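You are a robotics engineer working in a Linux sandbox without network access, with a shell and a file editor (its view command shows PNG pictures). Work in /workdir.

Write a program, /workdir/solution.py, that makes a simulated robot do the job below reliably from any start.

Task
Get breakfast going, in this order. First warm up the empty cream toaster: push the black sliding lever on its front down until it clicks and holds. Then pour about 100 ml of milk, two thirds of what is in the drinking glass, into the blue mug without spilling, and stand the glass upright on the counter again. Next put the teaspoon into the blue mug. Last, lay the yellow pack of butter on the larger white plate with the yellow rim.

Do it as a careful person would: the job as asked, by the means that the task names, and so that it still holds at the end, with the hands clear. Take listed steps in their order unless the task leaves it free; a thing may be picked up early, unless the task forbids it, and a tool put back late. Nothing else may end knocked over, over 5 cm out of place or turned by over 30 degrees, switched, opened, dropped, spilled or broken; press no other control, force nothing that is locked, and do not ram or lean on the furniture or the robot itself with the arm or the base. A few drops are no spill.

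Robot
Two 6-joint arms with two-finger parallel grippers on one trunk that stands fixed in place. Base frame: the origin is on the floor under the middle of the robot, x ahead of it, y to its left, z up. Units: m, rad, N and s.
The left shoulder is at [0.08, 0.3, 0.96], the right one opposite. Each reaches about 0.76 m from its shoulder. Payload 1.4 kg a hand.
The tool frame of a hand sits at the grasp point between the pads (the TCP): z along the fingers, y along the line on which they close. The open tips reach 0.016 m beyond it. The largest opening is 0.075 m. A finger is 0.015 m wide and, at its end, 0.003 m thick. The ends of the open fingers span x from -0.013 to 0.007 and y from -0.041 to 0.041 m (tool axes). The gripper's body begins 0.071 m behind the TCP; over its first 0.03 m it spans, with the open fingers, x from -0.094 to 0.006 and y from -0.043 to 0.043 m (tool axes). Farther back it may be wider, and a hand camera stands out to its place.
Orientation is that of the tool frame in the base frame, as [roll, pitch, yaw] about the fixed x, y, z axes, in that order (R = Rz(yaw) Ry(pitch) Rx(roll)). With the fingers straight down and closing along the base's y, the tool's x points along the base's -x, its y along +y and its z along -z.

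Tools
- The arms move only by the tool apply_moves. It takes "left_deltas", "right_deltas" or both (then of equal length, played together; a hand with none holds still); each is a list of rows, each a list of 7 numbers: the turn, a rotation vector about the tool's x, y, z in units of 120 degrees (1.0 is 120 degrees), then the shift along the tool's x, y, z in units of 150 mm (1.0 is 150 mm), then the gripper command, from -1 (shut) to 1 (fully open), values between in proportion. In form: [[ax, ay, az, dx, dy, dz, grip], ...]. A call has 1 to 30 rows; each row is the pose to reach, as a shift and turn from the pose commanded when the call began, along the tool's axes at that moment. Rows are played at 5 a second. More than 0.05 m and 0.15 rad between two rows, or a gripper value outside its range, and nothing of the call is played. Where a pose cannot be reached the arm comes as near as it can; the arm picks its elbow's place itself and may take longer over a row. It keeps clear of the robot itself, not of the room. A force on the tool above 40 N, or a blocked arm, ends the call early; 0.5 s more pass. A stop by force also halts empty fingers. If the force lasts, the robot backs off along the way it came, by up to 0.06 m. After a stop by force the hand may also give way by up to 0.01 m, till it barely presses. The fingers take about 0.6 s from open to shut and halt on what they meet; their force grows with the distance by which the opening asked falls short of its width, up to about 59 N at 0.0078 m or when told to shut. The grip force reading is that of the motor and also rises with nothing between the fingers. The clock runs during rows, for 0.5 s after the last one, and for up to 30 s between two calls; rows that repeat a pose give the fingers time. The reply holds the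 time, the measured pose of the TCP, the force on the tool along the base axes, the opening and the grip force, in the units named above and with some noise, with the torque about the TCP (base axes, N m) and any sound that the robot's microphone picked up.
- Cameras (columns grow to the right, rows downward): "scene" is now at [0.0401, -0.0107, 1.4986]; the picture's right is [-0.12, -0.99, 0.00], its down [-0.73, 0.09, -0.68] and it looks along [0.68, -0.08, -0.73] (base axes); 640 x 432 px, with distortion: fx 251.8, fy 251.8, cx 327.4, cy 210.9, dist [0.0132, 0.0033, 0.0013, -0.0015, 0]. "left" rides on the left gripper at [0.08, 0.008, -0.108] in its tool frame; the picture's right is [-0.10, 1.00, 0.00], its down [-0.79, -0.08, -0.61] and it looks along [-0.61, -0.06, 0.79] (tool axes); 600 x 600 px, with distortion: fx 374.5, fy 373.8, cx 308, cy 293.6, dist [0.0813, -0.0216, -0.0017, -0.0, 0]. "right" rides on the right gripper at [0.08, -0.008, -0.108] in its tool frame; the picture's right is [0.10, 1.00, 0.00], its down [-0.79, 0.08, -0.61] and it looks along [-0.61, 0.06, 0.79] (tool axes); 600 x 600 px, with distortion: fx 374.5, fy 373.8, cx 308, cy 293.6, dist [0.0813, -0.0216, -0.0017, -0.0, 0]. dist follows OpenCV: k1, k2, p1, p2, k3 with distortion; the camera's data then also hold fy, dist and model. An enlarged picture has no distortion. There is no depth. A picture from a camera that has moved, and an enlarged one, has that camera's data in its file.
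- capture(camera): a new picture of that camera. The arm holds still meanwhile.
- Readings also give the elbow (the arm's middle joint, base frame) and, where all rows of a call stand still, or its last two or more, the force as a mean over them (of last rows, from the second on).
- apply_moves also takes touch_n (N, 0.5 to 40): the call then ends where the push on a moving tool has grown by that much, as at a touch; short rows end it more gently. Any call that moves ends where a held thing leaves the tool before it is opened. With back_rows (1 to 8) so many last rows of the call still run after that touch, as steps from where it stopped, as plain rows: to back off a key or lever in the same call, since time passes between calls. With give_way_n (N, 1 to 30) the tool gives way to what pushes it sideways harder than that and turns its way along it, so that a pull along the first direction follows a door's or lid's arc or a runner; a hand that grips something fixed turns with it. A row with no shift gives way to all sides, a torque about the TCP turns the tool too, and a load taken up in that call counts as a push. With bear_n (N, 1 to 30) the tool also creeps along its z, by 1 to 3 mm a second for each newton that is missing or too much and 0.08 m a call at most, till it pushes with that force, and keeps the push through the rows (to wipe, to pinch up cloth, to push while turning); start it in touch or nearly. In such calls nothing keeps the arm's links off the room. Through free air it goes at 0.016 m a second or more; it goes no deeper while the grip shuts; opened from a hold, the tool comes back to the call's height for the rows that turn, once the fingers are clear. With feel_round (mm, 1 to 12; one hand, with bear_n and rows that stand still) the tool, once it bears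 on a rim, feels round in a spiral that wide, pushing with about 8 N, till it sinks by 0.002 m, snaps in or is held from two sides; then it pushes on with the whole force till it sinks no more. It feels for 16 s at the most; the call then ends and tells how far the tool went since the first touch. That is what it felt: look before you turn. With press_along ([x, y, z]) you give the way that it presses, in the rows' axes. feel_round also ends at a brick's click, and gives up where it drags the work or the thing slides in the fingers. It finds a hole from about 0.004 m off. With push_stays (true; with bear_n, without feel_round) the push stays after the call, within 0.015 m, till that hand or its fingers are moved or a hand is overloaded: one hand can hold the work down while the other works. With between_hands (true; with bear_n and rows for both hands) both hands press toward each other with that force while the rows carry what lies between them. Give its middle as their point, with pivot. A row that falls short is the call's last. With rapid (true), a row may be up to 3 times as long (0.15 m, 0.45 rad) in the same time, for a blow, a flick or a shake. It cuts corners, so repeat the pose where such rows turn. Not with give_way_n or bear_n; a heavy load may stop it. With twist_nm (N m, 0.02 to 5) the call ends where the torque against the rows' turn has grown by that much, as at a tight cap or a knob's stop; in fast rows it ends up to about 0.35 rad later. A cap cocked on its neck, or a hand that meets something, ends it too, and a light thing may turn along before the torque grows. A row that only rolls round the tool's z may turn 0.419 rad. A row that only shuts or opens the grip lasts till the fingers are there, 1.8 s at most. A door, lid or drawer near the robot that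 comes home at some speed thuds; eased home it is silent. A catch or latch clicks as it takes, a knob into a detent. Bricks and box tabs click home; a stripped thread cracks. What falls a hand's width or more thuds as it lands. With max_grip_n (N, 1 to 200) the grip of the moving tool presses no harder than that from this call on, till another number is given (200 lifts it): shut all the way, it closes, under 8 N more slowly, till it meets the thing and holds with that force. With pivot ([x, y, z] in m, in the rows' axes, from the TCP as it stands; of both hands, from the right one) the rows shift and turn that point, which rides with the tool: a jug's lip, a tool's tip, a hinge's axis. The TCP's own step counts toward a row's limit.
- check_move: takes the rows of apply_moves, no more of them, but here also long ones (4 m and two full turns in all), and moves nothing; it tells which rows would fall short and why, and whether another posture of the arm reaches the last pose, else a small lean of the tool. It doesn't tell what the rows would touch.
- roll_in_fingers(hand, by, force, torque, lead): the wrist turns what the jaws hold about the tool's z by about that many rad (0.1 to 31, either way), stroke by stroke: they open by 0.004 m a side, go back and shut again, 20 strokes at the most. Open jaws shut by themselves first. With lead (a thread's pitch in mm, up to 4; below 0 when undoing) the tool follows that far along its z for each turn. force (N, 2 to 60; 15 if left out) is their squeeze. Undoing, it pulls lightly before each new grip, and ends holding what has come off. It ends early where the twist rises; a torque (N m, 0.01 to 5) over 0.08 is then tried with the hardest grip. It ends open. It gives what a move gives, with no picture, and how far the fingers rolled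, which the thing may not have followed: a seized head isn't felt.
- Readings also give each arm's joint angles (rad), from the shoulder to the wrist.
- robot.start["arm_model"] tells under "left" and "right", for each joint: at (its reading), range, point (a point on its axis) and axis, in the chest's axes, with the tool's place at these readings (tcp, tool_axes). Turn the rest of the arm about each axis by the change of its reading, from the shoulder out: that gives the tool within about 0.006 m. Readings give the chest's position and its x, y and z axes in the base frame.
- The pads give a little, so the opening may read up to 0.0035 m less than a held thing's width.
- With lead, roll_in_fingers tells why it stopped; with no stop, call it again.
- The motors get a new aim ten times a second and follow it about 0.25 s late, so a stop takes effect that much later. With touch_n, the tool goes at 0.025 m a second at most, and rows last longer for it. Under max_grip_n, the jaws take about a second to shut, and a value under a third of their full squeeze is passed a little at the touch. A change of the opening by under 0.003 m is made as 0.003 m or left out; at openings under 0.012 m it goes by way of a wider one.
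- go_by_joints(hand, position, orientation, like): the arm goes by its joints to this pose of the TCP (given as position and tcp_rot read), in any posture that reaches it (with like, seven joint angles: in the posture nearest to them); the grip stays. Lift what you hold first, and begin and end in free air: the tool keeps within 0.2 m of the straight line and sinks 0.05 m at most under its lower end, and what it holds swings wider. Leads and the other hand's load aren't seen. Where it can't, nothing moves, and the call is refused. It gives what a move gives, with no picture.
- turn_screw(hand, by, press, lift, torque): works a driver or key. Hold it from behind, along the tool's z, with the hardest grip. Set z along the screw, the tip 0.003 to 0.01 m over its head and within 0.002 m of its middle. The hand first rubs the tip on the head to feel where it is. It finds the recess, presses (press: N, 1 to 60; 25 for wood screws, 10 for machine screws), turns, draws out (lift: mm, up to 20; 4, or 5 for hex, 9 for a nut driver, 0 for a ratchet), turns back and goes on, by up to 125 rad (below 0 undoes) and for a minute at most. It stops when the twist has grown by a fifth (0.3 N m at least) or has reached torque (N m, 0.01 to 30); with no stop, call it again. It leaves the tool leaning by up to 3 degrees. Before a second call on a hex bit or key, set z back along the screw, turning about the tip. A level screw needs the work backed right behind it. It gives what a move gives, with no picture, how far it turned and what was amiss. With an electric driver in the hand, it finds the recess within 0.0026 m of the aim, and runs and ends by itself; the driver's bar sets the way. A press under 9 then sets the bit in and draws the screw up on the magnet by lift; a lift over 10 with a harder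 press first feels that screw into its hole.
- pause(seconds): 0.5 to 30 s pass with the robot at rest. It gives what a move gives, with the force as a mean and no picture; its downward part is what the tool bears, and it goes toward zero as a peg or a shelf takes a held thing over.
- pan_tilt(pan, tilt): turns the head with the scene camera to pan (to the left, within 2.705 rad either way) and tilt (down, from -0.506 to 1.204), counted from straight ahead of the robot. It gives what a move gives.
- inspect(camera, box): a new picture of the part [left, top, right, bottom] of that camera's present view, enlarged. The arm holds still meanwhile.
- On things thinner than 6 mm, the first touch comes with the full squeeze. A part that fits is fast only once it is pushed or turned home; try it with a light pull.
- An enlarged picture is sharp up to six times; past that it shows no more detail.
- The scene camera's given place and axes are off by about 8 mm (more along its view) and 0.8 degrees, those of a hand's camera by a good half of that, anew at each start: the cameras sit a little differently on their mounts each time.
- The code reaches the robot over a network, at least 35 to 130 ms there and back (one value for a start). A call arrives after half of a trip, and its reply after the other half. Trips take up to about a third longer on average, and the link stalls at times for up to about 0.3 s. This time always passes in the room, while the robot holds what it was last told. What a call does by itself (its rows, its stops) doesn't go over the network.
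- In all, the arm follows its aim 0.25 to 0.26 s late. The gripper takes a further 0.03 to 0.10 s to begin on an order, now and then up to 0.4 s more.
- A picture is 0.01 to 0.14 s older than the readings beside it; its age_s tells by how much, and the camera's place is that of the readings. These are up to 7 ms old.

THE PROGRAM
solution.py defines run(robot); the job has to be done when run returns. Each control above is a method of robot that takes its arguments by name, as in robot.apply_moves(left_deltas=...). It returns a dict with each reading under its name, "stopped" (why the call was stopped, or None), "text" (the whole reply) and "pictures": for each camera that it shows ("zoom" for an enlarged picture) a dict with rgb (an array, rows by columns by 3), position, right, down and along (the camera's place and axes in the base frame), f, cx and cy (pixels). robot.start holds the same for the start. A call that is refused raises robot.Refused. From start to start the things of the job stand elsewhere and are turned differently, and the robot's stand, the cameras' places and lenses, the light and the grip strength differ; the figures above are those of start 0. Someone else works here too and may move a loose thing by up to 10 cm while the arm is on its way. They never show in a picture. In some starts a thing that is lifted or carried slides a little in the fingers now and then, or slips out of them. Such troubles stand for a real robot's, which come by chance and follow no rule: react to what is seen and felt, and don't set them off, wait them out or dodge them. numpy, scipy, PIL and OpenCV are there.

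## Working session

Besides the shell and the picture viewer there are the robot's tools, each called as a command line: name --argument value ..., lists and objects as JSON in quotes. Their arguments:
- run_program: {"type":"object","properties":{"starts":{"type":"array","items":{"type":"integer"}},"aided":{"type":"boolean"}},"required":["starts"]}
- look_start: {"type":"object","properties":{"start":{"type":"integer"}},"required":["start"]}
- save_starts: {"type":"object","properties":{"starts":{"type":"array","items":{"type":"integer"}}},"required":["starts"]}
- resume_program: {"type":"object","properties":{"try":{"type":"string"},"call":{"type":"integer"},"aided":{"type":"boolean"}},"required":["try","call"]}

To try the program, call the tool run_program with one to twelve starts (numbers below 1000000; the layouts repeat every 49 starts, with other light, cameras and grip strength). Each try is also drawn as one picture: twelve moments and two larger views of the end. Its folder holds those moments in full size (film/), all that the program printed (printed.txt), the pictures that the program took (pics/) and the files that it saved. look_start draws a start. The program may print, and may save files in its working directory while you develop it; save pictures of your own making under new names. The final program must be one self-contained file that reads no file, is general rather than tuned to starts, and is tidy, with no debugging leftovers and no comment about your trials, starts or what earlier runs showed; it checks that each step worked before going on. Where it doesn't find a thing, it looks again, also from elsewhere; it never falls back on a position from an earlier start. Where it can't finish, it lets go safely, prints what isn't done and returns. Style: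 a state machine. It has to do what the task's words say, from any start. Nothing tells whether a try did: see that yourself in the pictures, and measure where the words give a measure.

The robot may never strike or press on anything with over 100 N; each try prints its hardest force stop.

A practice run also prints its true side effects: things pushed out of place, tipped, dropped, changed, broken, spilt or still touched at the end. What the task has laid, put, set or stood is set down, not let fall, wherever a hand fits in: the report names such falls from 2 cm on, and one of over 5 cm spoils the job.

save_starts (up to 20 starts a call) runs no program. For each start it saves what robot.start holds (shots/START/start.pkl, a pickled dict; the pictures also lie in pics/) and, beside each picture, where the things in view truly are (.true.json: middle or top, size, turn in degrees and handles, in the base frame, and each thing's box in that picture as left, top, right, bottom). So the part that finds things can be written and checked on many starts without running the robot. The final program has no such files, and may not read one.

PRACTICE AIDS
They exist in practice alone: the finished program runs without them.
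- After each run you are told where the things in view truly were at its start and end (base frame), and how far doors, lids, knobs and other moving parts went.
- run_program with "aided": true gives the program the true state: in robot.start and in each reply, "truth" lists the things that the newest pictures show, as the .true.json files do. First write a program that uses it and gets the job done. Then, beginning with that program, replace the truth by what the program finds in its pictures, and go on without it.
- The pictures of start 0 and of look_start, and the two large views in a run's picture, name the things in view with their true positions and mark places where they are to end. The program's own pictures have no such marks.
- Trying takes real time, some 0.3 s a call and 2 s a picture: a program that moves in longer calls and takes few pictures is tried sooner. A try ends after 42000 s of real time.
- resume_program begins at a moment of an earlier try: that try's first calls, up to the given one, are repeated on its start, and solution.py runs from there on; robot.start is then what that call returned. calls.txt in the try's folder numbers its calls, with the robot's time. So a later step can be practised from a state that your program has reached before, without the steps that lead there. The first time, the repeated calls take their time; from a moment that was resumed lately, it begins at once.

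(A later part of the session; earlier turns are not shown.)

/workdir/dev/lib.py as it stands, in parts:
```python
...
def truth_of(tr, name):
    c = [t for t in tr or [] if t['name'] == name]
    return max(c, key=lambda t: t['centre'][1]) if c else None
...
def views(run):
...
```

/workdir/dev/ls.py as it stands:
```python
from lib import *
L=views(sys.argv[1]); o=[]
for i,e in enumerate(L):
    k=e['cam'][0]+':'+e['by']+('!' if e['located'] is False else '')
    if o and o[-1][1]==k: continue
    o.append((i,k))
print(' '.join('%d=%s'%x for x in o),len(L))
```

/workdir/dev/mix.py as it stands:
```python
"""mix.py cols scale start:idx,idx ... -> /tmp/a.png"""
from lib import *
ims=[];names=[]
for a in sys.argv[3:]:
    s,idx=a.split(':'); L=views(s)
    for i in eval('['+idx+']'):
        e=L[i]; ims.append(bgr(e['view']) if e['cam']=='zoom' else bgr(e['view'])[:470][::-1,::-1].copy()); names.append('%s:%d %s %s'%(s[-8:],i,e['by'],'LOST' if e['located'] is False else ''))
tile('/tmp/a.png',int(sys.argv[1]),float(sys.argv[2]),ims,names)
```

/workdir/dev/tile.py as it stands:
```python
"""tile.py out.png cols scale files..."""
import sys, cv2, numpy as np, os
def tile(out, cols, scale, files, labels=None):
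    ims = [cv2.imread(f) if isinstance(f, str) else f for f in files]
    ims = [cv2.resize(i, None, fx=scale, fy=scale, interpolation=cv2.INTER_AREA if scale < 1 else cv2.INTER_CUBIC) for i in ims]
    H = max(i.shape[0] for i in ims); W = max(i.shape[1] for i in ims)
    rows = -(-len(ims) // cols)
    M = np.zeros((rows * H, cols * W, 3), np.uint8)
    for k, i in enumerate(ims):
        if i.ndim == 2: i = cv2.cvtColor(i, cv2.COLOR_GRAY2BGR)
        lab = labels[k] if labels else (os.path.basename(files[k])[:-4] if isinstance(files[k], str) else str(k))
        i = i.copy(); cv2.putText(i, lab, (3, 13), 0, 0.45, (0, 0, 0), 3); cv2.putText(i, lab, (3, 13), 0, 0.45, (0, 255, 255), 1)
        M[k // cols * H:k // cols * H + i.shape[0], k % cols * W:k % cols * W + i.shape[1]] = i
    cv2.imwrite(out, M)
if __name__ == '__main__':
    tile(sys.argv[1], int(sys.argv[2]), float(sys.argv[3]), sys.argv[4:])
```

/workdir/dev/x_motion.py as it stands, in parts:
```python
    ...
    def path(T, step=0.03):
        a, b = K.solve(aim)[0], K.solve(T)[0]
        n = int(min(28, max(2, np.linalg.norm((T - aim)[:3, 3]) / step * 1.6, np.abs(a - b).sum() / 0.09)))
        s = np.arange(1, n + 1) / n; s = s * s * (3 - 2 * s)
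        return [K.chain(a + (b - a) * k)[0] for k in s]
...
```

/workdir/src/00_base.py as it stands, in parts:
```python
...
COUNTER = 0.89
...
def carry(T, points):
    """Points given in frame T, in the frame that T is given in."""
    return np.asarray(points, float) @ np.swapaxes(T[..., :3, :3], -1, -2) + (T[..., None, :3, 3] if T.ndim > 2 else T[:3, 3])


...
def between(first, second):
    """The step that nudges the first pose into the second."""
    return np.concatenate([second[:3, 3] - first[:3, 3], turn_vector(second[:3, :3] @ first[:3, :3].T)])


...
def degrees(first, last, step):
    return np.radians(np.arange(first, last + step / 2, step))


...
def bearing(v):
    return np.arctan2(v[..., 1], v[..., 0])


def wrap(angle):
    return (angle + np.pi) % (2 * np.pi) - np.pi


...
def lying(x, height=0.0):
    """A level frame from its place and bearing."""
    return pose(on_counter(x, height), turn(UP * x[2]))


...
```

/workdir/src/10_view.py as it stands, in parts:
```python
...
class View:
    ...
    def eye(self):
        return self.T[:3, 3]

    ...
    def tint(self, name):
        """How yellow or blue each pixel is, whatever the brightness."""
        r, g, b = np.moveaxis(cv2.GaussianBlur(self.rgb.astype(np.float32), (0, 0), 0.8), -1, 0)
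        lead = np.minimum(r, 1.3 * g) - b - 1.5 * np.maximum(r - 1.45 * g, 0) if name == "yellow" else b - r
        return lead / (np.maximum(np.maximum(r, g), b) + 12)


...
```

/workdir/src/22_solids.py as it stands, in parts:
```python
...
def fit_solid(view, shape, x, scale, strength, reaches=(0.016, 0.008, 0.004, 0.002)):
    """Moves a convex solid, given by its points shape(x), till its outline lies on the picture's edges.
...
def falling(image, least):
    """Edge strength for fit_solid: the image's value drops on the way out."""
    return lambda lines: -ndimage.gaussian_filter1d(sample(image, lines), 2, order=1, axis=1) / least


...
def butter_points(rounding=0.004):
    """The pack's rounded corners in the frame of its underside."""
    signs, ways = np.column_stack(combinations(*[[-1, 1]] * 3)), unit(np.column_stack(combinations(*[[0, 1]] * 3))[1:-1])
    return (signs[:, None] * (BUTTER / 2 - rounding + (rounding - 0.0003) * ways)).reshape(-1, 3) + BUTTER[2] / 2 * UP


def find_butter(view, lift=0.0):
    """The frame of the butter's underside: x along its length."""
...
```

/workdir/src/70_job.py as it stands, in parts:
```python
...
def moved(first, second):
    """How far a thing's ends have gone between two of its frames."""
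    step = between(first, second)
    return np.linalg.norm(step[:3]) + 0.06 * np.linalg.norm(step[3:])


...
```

View /workdir/start0/pics/000_scene.png

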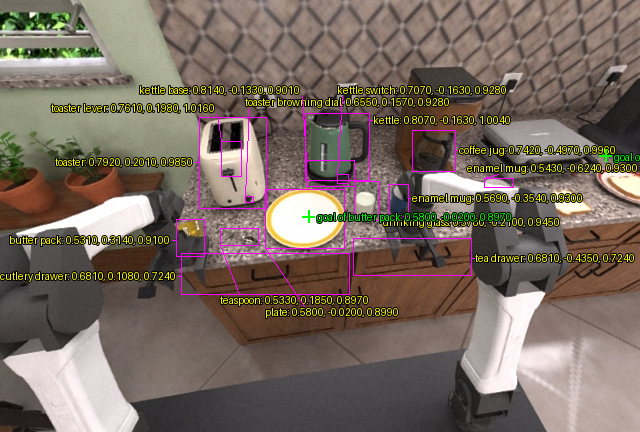

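```bash
cd /workdir; cat dev/layouts.py; python3 dev/layouts.py; ls runs/012_start4 runs/012_start4/*/ | head -30; cat runs/012_start4/printed.txt; sed -n 1,30p runs/012_start4/calls.txt | cut -c1-250
```

```text
import json,glob,numpy as np
def layout(s):
    T=[]
    for f in glob.glob(f'/workdir/shots/{s}/pics/*.true.json'): T+=json.load(open(f))['things']
    D={}
    for t in T:
        if 'centre' not in t and 'top' not in t: continue
        n=t['name']
        D.setdefault(n,[])
        if not any(u.get('centre',u.get('top'))==t.get('centre',t.get('top')) for u in D[n]): D[n].append(t)
    return D
if __name__=='__main__':
    for s in range(40):
        D=layout(s); o=[]
        def f(n,k=0):
            if n not in D: return '-'
            c=sorted(D[n],key=lambda t:-t.get('centre',t.get('top'))[1])
            if k>=len(c): return '-'
            t=c[k]; p=t.get('centre',t.get('top')); return '%.0f,%.0f,%.0f'%(p[0]*100,p[1]*100,t.get('yaw',0))
        print(s,'T',f('toaster'),'P',f('plate'),'G',f('drinking glass'),'M',f('enamel mug'),'Y',f('enamel mug',1),'S',f('teaspoon'),'B',f('butter pack'),'K',f('kettle'),'J',f('coffee jug'))
0 T 79,20,-84 P 58,-2,0 G 58,-21,-104 M 57,-35,-106 Y 54,-62,160 S 53,18,-124 B 53,31,20 K 81,-16,-104 J 74,-50,176
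1 T - P 58,-2,0 G 55,-24,123 M 55,-45,-116 Y 54,-62,160 S 51,18,38 B 51,33,30 K 81,-16,-104 J 74,-50,176
2 T 79,20,-84 P 58,-2,0 G 54,-20,0 M 49,-40,-90 Y 54,-62,160 S 49,19,128 B 55,34,-52 K - J -
3 T - P 58,-2,0 G 60,-20,-160 M 50,-40,160 Y 54,-62,160 S 52,18,54 B 52,35,31 K 81,-16,-104 J 74,-50,176
4 T 79,15,-84 P 58,-7,0 G 49,-26,177 M 59,-38,75 Y - S 51,18,174 B 54,31,-172 K - J -
5 T - P 58,-2,0 G 56,-26,13 M 55,-38,-164 Y 54,-62,160 S 56,24,74 B 49,37,-177 K 81,-16,-104 J 74,-50,176
6 T 79,20,-84 P 58,-2,0 G 56,-28,-121 M 56,-40,-88 Y 54,-62,160 S 53,21,175 B 57,31,-76 K 81,-16,-104 J 74,-50,176
7 T - P 63,-7,0 G 55,-26,114 M 68,-34,-69 Y 59,-67,160 S 56,10,-15 B 56,30,-142 K - J -
8 T 79,20,-84 P 56,-6,-89 G 50,-30,179 M 53,-46,-161 Y 54,-62,160 S 51,19,-157 B 55,32,-63 K - J -
9 T 79,15,-84 P 58,-7,0 G 55,-25,176 M 56,-50,-91 Y 54,-67,160 S 52,12,3 B 52,24,62 K 81,-21,-104 J -
10 T - P 63,-7,0 G 61,-33,25 M 60,-49,-76 Y 59,-67,160 S 56,15,-165 B 59,30,14 K - J -
11 T 79,15,-84 P 58,-7,0 G 54,-31,-103 M 53,-44,63 Y 54,-67,160 S 50,15,-157 B 57,29,-105 K 81,-21,-104 J 74,-55,176
12 T 79,20,-84 P 58,-2,0 G 59,-20,-77 M 61,-32,22 Y 54,-62,160 S 53,20,145 B 55,32,173 K 81,-16,-104 J 74,-50,176
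13 T 79,25,-84 P 58,3,0 G 61,-16,166 M 51,-22,-86 Y 54,-57,160 S 51,22,19 B 53,32,46 K - J 74,-45,176
14 T - P 63,3,0 G 56,-16,78 M 56,-27,-172 Y 59,-57,160 S 59,27,-55 B 60,40,-84 K - J 79,-45,176
15 T 79,15,-84 P 58,-7,0 G 52,-26,90 M 56,-47,-133 Y 54,-67,160 S 50,14,-174 B 58,29,89 K - J -
16 T - P 63,-2,0 G 54,-20,175 M 67,-29,-103 Y 59,-62,160 S 59,22,-20 B 62,36,152 K - J -
17 T 79,25,-84 P 58,3,0 G 48,-16,77 M 58,-42,-82 Y - S 54,28,140 B 54,39,-10 K - J 74,-45,176
18 T 79,25,-84 P 58,3,0 G 61,-16,95 M 50,-23,-85 Y 54,-57,160 S 48,26,-119 B 57,40,-36 K - J -
19 T - P 63,-2,0 G 64,-21,101 M 61,-42,-83 Y 59,-62,160 S 59,22,-6 B 63,33,158 K - J -
20 T 79,20,-84 P 58,-2,0 G 60,-20,-91 M 50,-32,149 Y 54,-62,160 S 51,18,-158 B 56,30,-8 K - J -
21 T - P 58,-2,0 G 61,-20,-3 M 58,-46,-102 Y 54,-62,160 S 57,21,-63 B 50,34,-21 K 81,-16,-104 J 74,-50,176
22 T - P 58,-2,0 G 53,-25,-107 M 51,-40,-114 Y 54,-62,160 S 52,21,-58 B 51,35,-39 K - J -
23 T 79,20,-84 P 58,-2,0 G 49,-21,-120 M 50,-43,-45 Y 54,-62,160 S 52,18,45 B 58,34,-107 K - J -
24 T - P 63,3,0 G 54,-25,103 M 66,-24,178 Y 59,-57,160 S 55,24,72 B 64,35,-92 K - J 79,-45,176
25 T 79,25,-84 P 58,3,0 G 58,-15,-175 M 56,-42,-84 Y 54,-57,160 S 48,28,110 B 66,40,-172 K - J 74,-45,176
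26 T - P 58,-2,0 G 60,-21,-166 M 51,-39,-150 Y 54,-62,160 S 50,19,167 B 49,37,-2 K - J -
27 T 79,25,-84 P 58,3,0 G 56,-14,176 M 51,-40,-111 Y 54,-57,160 S 54,24,-41 B 51,38,-19 K - J -
28 T 79,25,-84 P 58,3,0 G 54,-20,73 M 53,-33,62 Y 54,-57,160 S 53,22,-161 B 52,38,-83 K - J -
29 T 79,25,-84 P 58,3,0 G 57,-15,170 M 51,-37,-154 Y 54,-57,160 S 55,24,162 B 56,37,-30 K - J -
30 T - P 63,3,0 G 55,-16,75 M 56,-33,125 Y 59,-57,160 S 57,24,-16 B 57,37,-110 K - J 79,-45,176
31 T 79,20,-84 P 58,-2,0 G 63,-21,-87 M 49,-38,92 Y 54,-62,160 S 57,18,42 B 58,34,105 K - J -
32 T 79,20,-84 P 58,-2,0 G 57,-21,170 M 60,-34,74 Y 54,-62,160 S 50,20,-146 B 60,35,-91 K 81,-16,-104 J 74,-50,176
33 T 79,20,-84 P 58,-2,0 G 51,-24,-3 M 56,-36,-100 Y 54,-62,160 S 51,20,-26 B 58,36,-76 K - J -
34 T - P 63,-2,0 G 58,-21,175 M 55,-42,74 Y 59,-62,160 S 61,17,177 B 60,35,-22 K - J -
35 T 79,15,-84 P 58,-7,0 G 54,-25,0 M 54,-37,-33 Y - S 53,14,8 B 58,25,94 K - J -
36 T 79,25,-84 P 58,3,0 G 59,-16,-170 M 50,-31,121 Y 54,-57,160 S 57,25,101 B 60,42,157 K - J -
37 T - P 63,3,0 G 59,-18,-154 M 55,-31,-21 Y 59,-57,160 S 61,28,-15 B 61,38,139 K - J -
38 T 79,20,-84 P 58,-2,0 G 59,-20,-77 M 50,-45,-176 Y 54,-62,160 S 54,18,-31 B 55,31,166 K 81,-16,-104 J 74,-50,176
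39 T 79,20,-84 P 58,-2,0 G 48,-22,4 M 55,-45,177 Y 54,-62,160 S 56,18,-147 B 55,34,25 K - J -
runs/012_start4:
calls.txt
film
film.png
log.pkl
pics
printed.txt
solution.py

runs/012_start4/film/:
00_0s.png
01_17s.png
02_32s.png
03_52s.png
04_73s.png
05_93s.png
06_119s.png
07_146s.png
08_174s.png
09_211s.png
10_248s.png
11_290s.png

runs/012_start4/pics/:
000_left.json
000_left.png
000_right.json
000_right.png
000_scene.json
000_scene.png
empty 0.0 -1/6 5/6 20/6 37/9 51/9 76/7 77/12 78/13 g1/151ml/1.00 g1/150ml/0.97 g1/150ml/0.99 mug True 0 last [-0.  3. -1.] 73.9/74.5 g2/55ml/0.97 g1/54ml/0.92   [89 heard: pop]
spoon 0.0051 pass 0.0025 take_butter: the butter is no longer where it was
take_butter: the butter is no longer where it was
take_butter: the butter is no longer where it was
take_butter: the butter is no longer where it was
take_butter: the butter is no longer where it was
take_butter: the butter is no longer where it was
Not done: lay the butter on the plate
1 3.8 s apply_moves
2 5.4 s apply_moves
3 6.6 s pan_tilt
4 6.6 s capture
5 6.7 s inspect
6 6.8 s inspect
7 6.8 s inspect
8 6.9 s inspect
9 8.4 s inspect
10 9.0 s inspect
11 10.8 s apply_moves
12 16.6 s apply_moves
13 16.7 s capture
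14 19.2 s apply_moves
15 22.1 s apply_moves
16 22.2 s capture
17 24.7 s apply_moves
18 24.7 s capture
19 26.2 s apply_moves
20 27.2 s apply_moves
21 28.1 s apply_moves
22 29.1 s apply_moves
23 30.7 s apply_moves
24 32.2 s apply_moves
25 33.8 s apply_moves
26 35.3 s apply_moves
27 36.9 s apply_moves
28 38.5 s apply_moves
29 40.0 s apply_moves
30 41.6 s apply_moves
```

```bash
cd /workdir/dev; for s in 4 1 2 5 10 51 0; do python3 ls.py $s; done
```

```text
0=z:survey 4=z:<genexpr> 5=z:toaster_is_on 6=l:ready 7=l:press_lever 9=z:toaster_is_on 10=z:glance 11=r:ready! 13=r:ready 14=z:glance 15=r:approach 18=r:hold 19=r:weigh_glass 21=z:glance 22=r:weigh_glass! 23=z:glance 24=r:pour_milk 26=z:pour_milk 27=r:weigh_glass 29=r:set_down 31=z:glance 34=l:approach 37=l:hold 38=l:take_spoon 39=l:pass_spoon 40=z:pass_spoon 41=r:pass_spoon 43=z:pass_spoon 44=l:pass_spoon 45=r:pass_spoon 47=l:pass_spoon 48=z:pass_spoon 49=z:glance 50=r:put_spoon 51=z:put_spoon 52=r:put_spoon 53=z:put_spoon 54=r:put_spoon 55=z:glance 58=l:approach 60=z:glance 62=l:approach 64=z:glance 66=l:approach 68=z:glance 70=l:approach 72=z:glance 74=l:approach 76=z:glance 78=l:approach 80=z:glance 82
0=z:survey 4=z:<genexpr> 5=z:toaster_is_on 6=l:ready 7=l:press_lever 9=z:toaster_is_on 10=z:glance 11=r:ready 12=z:glance 13=r:approach 16=r:hold 17=r:weigh_glass 19=z:glance 20=r:weigh_glass 21=z:glance 22=r:pour_milk 24=z:pour_milk 25=r:weigh_glass 27=z:glance 28=r:weigh_glass 29=z:glance 30=r:pour_milk 32=z:pour_milk 33=r:weigh_glass 35=r:set_down 37=z:glance 40=l:approach 43=l:hold 44=l:take_spoon 45=l:set_down 47=z:glance 49=z:<genexpr> 50=l:approach 53=l:hold 54=l:take_spoon 55=l:pass_spoon 56=z:pass_spoon 57=r:pass_spoon 59=z:pass_spoon 60=l:pass_spoon 61=r:pass_spoon 63=l:pass_spoon 64=z:pass_spoon 65=z:glance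 66=r:put_spoon 67=z:put_spoon 68=r:put_spoon 69=z:put_spoon 70=r:put_spoon 71=z:glance 74=l:approach 76=l:approach! 77=l:hold! 78=l:take_butter 79=z:glance 80=l:lay_butter 81=l:set_down! 83=z:glance 85
0=z:survey 4=z:<genexpr> 18=r:seek 24=z:survey 28=z:<genexpr> 30=z:toaster_is_on 31=l:ready 32=l:press_lever 34=z:toaster_is_on 35=z:glance 36=r:ready 37=z:glance 38=r:approach 40=r:approach! 41=r:hold! 42=r:weigh_glass! 43=r:weigh_glass 44=z:glance 45=r:weigh_glass 46=z:glance 47=r:pour_milk 49=z:pour_milk 50=r:weigh_glass 52=r:set_down 53=r:set_down! 54=z:glance 57=l:approach 60=l:hold 61=l:take_spoon 62=l:pass_spoon 63=z:pass_spoon 64=r:pass_spoon 66=z:pass_spoon 67=l:pass_spoon 68=r:pass_spoon 70=l:pass_spoon 71=z:pass_spoon 72=z:glance 73=r:put_spoon 74=z:put_spoon 75=r:put_spoon 76=z:put_spoon 77=r:put_spoon 78=z:glance 81=l:approach 84=l:hold 85=l:take_butter 86=z:glance 87=l:lay_butter 88=l:set_down! 90=z:glance 92
0=z:survey 4=z:<genexpr> 5=z:toaster_is_on 6=l:ready 7=l:press_lever 9=z:toaster_is_on 10=z:glance 11=r:ready 12=z:glance 13=r:approach 16=r:hold 17=r:weigh_glass 19=z:glance 20=r:weigh_glass 21=z:glance 22=r:pour_milk 24=z:pour_milk 25=r:weigh_glass 27=z:glance 28=r:weigh_glass 29=z:glance 30=r:pour_milk 32=z:pour_milk 33=r:weigh_glass 35=r:set_down 37=z:glance 40=l:approach 43=l:hold 44=l:take_spoon 45=l:pass_spoon 46=z:pass_spoon 47=r:pass_spoon 49=z:pass_spoon 50=l:pass_spoon 51=r:pass_spoon 53=l:pass_spoon 54=z:pass_spoon 55=z:glance 56=r:put_spoon 57=z:put_spoon 58=r:put_spoon 59=z:put_spoon 60=r:put_spoon 61=z:glance 64=l:approach 66=l:approach! 67=l:hold! 68=l:take_butter 69=z:glance 70=l:lay_butter 71=l:set_down 72=l:set_down! 73=z:glance 75
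0=z:survey 4=z:<genexpr> 5=z:toaster_is_on 6=l:ready 7=l:press_lever 8=l:press_lever! 9=z:toaster_is_on 10=z:glance 11=r:ready 12=z:glance 13=r:approach 16=r:hold 17=r:weigh_glass 19=z:glance 20=r:weigh_glass 21=z:glance 22=r:pour_milk 24=z:pour_milk 25=r:weigh_glass 27=z:glance 28=r:weigh_glass 29=z:glance 30=r:pour_milk 32=z:pour_milk 33=r:weigh_glass 35=r:set_down 37=z:glance 40=l:approach 43=l:hold 44=l:take_spoon 45=l:pass_spoon 46=z:pass_spoon 47=r:pass_spoon 48=r:pass_spoon! 49=z:pass_spoon 50=l:pass_spoon! 51=r:pass_spoon! 53=l:pass_spoon 54=z:pass_spoon 55=z:glance 56=r:put_spoon 57=z:put_spoon 58=r:put_spoon 59=z:put_spoon 60=r:put_spoon 61=z:glance 64=l:approach 67=l:hold 68=l:take_butter 69=z:glance 70=l:lay_butter 71=l:set_down! 73=z:glance 75
0=z:survey 4=z:<genexpr> 18=r:seek 20=z:<genexpr> 21=z:toaster_is_on 22=l:ready 23=l:press_lever 25=z:toaster_is_on 26=z:glance 27=r:ready 28=z:glance 29=r:approach 31=r:approach! 32=r:hold! 33=r:weigh_glass! 34=r:weigh_glass 35=z:glance 36=r:weigh_glass 37=z:glance 38=r:pour_milk 40=z:pour_milk 41=r:weigh_glass 43=r:set_down 44=r:set_down! 45=z:glance 48=l:approach 51=l:hold 52=l:take_spoon 53=l:pass_spoon 54=z:pass_spoon 55=r:pass_spoon 57=z:pass_spoon 58=l:pass_spoon 59=r:pass_spoon 61=l:pass_spoon 62=z:pass_spoon 63=z:glance 64=r:put_spoon 65=z:put_spoon 66=r:put_spoon 67=z:put_spoon 68=r:put_spoon 69=z:glance 72=l:approach 75=l:hold 76=l:take_butter 77=z:glance 78=l:lay_butter 79=l:set_down! 81=z:glance 83
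0=z:survey 4=z:<genexpr> 5=z:toaster_is_on 6=l:ready 7=l:press_lever 9=z:toaster_is_on 10=z:glance 11=r:ready 12=z:glance 13=r:approach 16=r:hold 17=r:weigh_glass 19=z:glance 20=r:weigh_glass 21=z:glance 22=r:pour_milk 24=z:pour_milk 25=r:weigh_glass 27=r:set_down 29=z:glance 32=l:approach 35=l:hold 36=l:take_spoon 37=l:pass_spoon 38=z:pass_spoon 39=r:pass_spoon 41=z:pass_spoon 42=l:pass_spoon 43=r:pass_spoon 45=l:pass_spoon 46=z:pass_spoon 47=z:glance 48=r:put_spoon 49=z:put_spoon 50=r:put_spoon 51=z:put_spoon 52=r:put_spoon 53=z:glance 56=l:approach 59=l:hold 60=l:take_butter 61=z:glance 62=l:lay_butter 63=l:set_down 64=l:set_down! 65=z:glance 67
```

```bash
cd /workdir/dev; python3 mix.py 4 0.62 4:57,58,59,62 1:74,75,76,77 5:64,65,66,68
```

```text
(no output)
```

View /tmp/a.png

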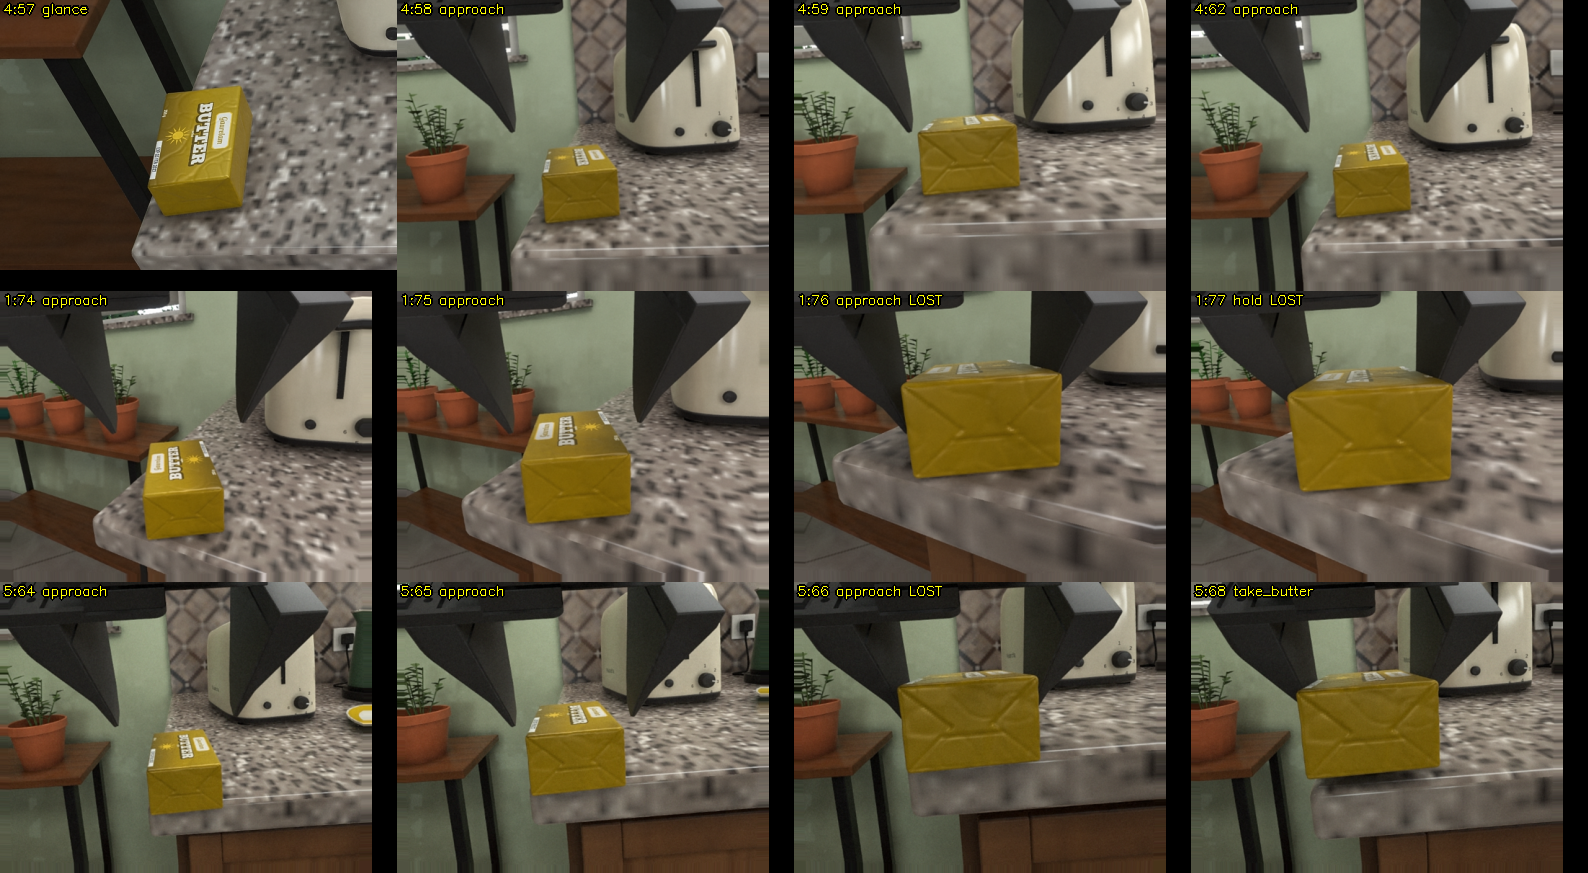

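```bash
cd /workdir/dev; cat > /tmp/t20.py <<'EOF'
import sys; sys.path.insert(0,'/workdir/dev')
from lib import *
def d(a,b):
    s=between(a,b); yaw=(s[5]+np.pi/2)%np.pi-np.pi/2
    return '%5.1f %5.1f %5.1f°'%(*(1000*(s[:3]@a[:3,:3])[:2]),np.degrees(wrap(2*(bearing(b[:3,0])-bearing(a[:3,0])))/2))
for s in '4 1 2 5 10 51 0'.split():
    L=views(s); k=[i for i,e in enumerate(L) if e['by']=='put_spoon'][-1]
    head=None
    for i in range(k+1,min(len(L),k+8)):
        e=L[i]; v=e['view']; t=truth_of(e['truth'],'butter pack')
        if t is None: continue
        T=lying([*t['centre'][:2],np.radians(t['yaw'])])
        if e['cam']=='zoom':
            f=find_butter(v)
            if f and moved(T,f[0])<0.3: head=f[0]; print(s,i,'head vs truth',d(T,head))
        elif e['by']=='approach':
            f=find_butter(v); x0=[*head[:2,3],bearing(head[:3,0])]
            edge=falling(v.tint('yellow'),0.025); shape=lambda x: carry(lying(x),butter_points())
            x,share=fit_solid(v,shape,x0,np.array([0.005,0.005,0.05]),edge,(0.008,0.004,0.002))
            print('   ',i,v.located,'free:',f and d(head,f[0])+' %.2f'%f[1],'| seeded',d(head,lying(x)),'%.2f'%share, 'eye h %.3f'%(v.eye[2]-COUNTER))
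EOF
python3 /tmp/t20.py
```

```text
4 57 head vs truth  11.6  -6.9   1.0°
    58 True free:  -0.7  -0.0   0.1° 0.95 | seeded  -0.7  -0.0   0.1° 0.95 eye h 0.098
    59 True free: None | seeded  -1.2  -0.5  -0.3° 0.85 eye h 0.057
4 61 head vs truth  11.5  -6.8   1.0°
1 73 head vs truth -14.5   9.3  -0.7°
    74 True free:  -0.2   0.3   0.5° 0.87 | seeded  -0.2   0.3   0.5° 0.87 eye h 0.143
    75 True free:  -0.2   1.2   1.6° 0.91 | seeded  -0.2   1.1   1.4° 0.93 eye h 0.097
    76 False free: None | seeded  -0.1   0.4   0.4° 0.90 eye h 0.051
2 80 head vs truth  18.3  -9.2  -1.4°
    81 True free:  -1.0   0.9   1.5° 0.88 | seeded  -1.0   0.9   1.5° 0.87 eye h 0.123
    82 True free:  -1.1   1.5   1.8° 0.94 | seeded  -1.1   1.5   1.9° 0.94 eye h 0.087
    83 True free: None | seeded  -1.9   1.2   1.1° 0.84 eye h 0.046
5 63 head vs truth  -4.1   0.7  -0.2°
    64 True free:  -0.5   0.3  -0.1° 0.93 | seeded  -0.5   0.3  -0.1° 0.93 eye h 0.124
    65 True free:  -0.7  -0.1   0.2° 0.92 | seeded  -0.7  -0.1   0.2° 0.92 eye h 0.082
    66 False free: None | seeded  -1.4  -0.0   0.9° 0.71 eye h 0.045
10 63 head vs truth  -7.1 -13.1  -1.1°
    64 True free:  -0.2  -0.0  -0.1° 0.94 | seeded  -0.2  -0.0  -0.1° 0.94 eye h 0.153
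    65 True free:  -0.2   0.3   0.2° 0.95 | seeded  -0.2   0.3   0.2° 0.95 eye h 0.109
    66 True free:  -0.5   0.1   0.0° 0.95 | seeded  -0.5   0.1   0.0° 0.95 eye h 0.064
51 71 head vs truth   6.4  -5.2  -0.6°
    72 True free:  -1.0   0.6   0.9° 0.88 | seeded  -1.0   0.6   0.9° 0.88 eye h 0.125
    73 True free:  -1.1   1.2   1.2° 0.95 | seeded  -1.1   1.2   1.2° 0.95 eye h 0.087
    74 True free: None | seeded  -1.4   1.2   0.8° 0.89 eye h 0.049
0 55 head vs truth  -0.4  14.3   0.9°
    56 True free:  -0.3   0.1   0.1° 0.95 | seeded  -0.3   0.0   0.1° 0.95 eye h 0.141
    57 True free:  -0.5   0.1   0.3° 0.93 | seeded  -0.5   0.1   0.4° 0.93 eye h 0.092
    58 True free: None | seeded  -1.0   0.3   0.6° 0.93 eye h 0.050
```

```bash
cd /workdir/dev; python3 mix.py 5 0.52 4:38,39,40,42,46 10:44,45,46,48,52 51:52,53,54,56,60 5:44,45,46,48,52
```

```text
(no output)
```

View /tmp/a.png

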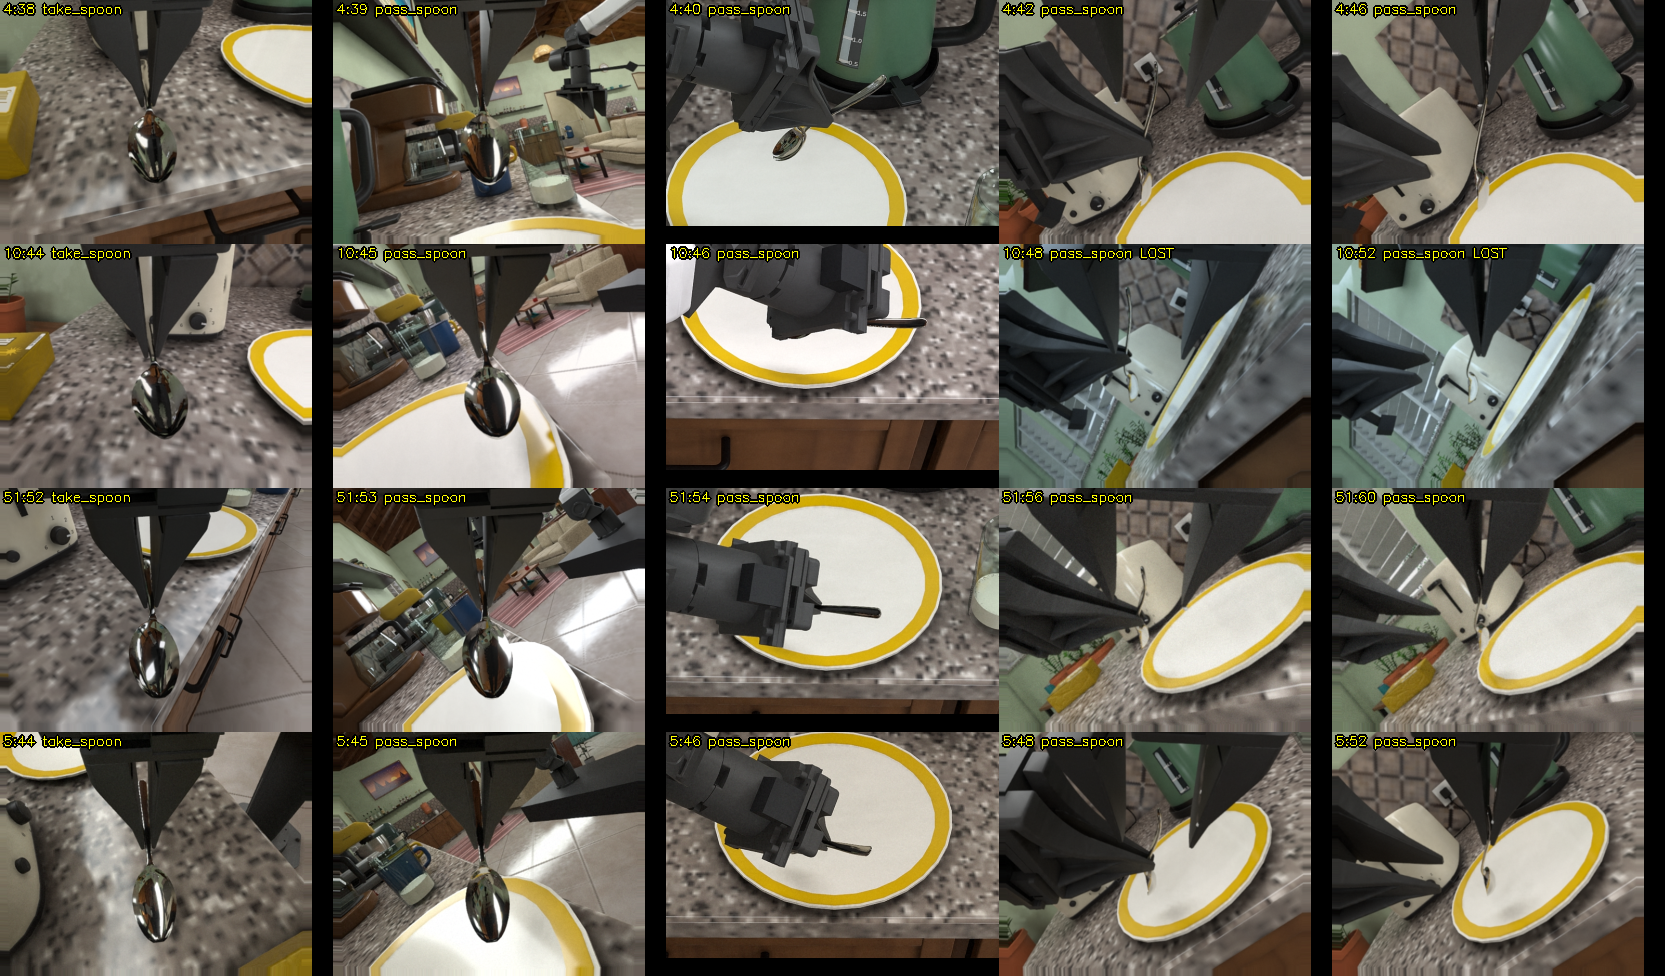

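```bash
cd /workdir/dev; python3 mix.py 5 0.52 4:50,51,52,54,55 10:56,57,58,60,61 51:64,65,66,68,69 5:56,57,58,60,61
```

```text
(no output)
```

View /tmp/a.png

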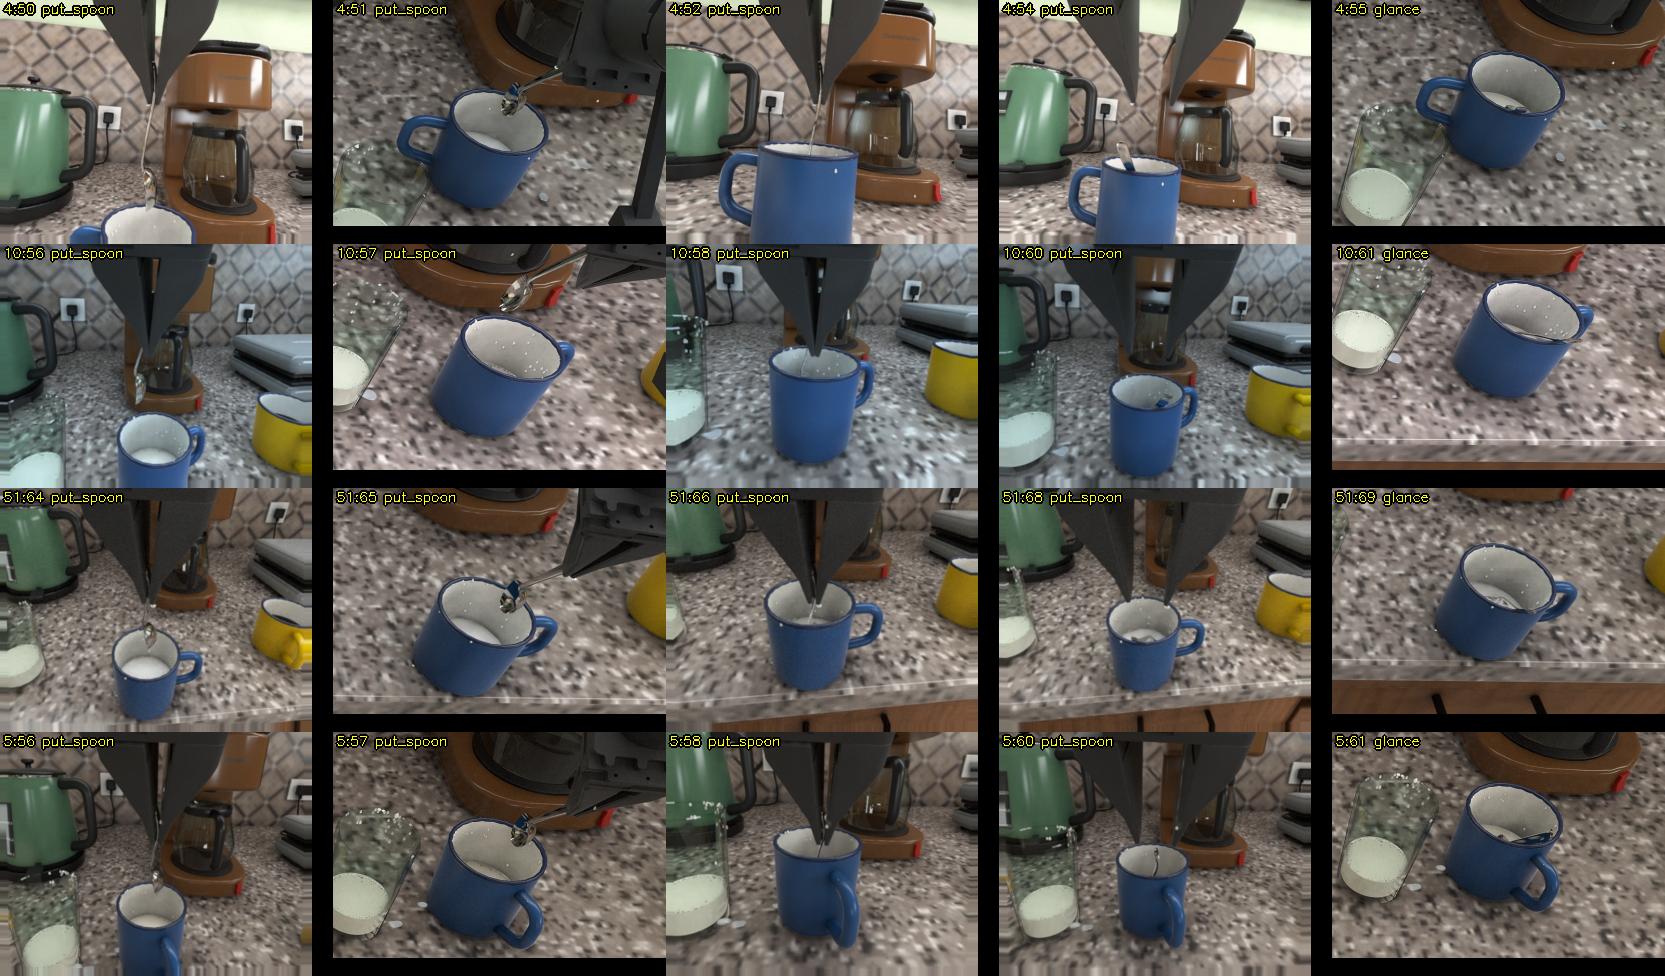

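```bash
cd /workdir/dev; python3 mix.py 5 0.52 4:21,22,23,24,26 10:19,20,21,22,24 51:35,36,37,38,40 7:19,20,21,22,24
```

```text
(no output)
```

View /tmp/a.png

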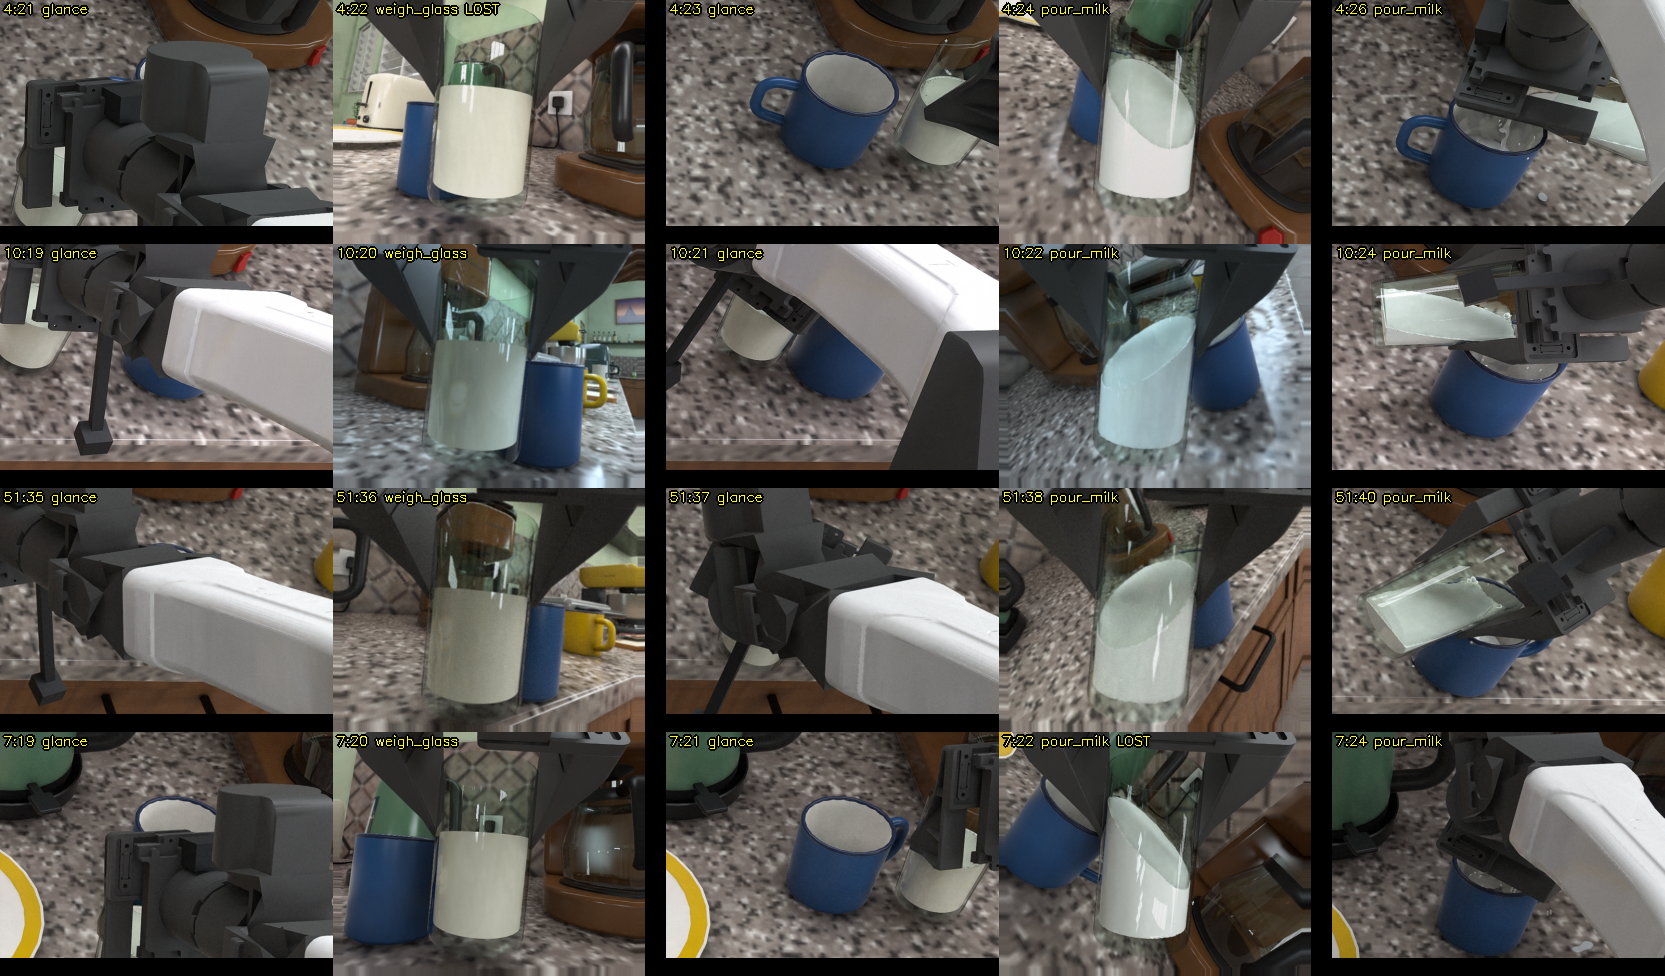

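```bash
cd /workdir/dev; cat ../runs/012_start2/printed.txt; python3 mix.py 5 0.5 2:1,2,3,4,5,18,19,26,27,28 51:1,2,18,19,20
```

```text
survey: the mug is not to be seen
empty 0.0 -1/5 12/6 25/6 35/7 51/8 76/8 78/11 78/11 g2/151ml/0.99 g0/151ml/1.00 g0/152ml/0.95 mug False 0 last [1. 1. 3.] 74.0/74.4 g1/54ml/0.90 g1/51ml/0.97 spoon 0.0048 pass 0.0025 butter 0.0612 
```

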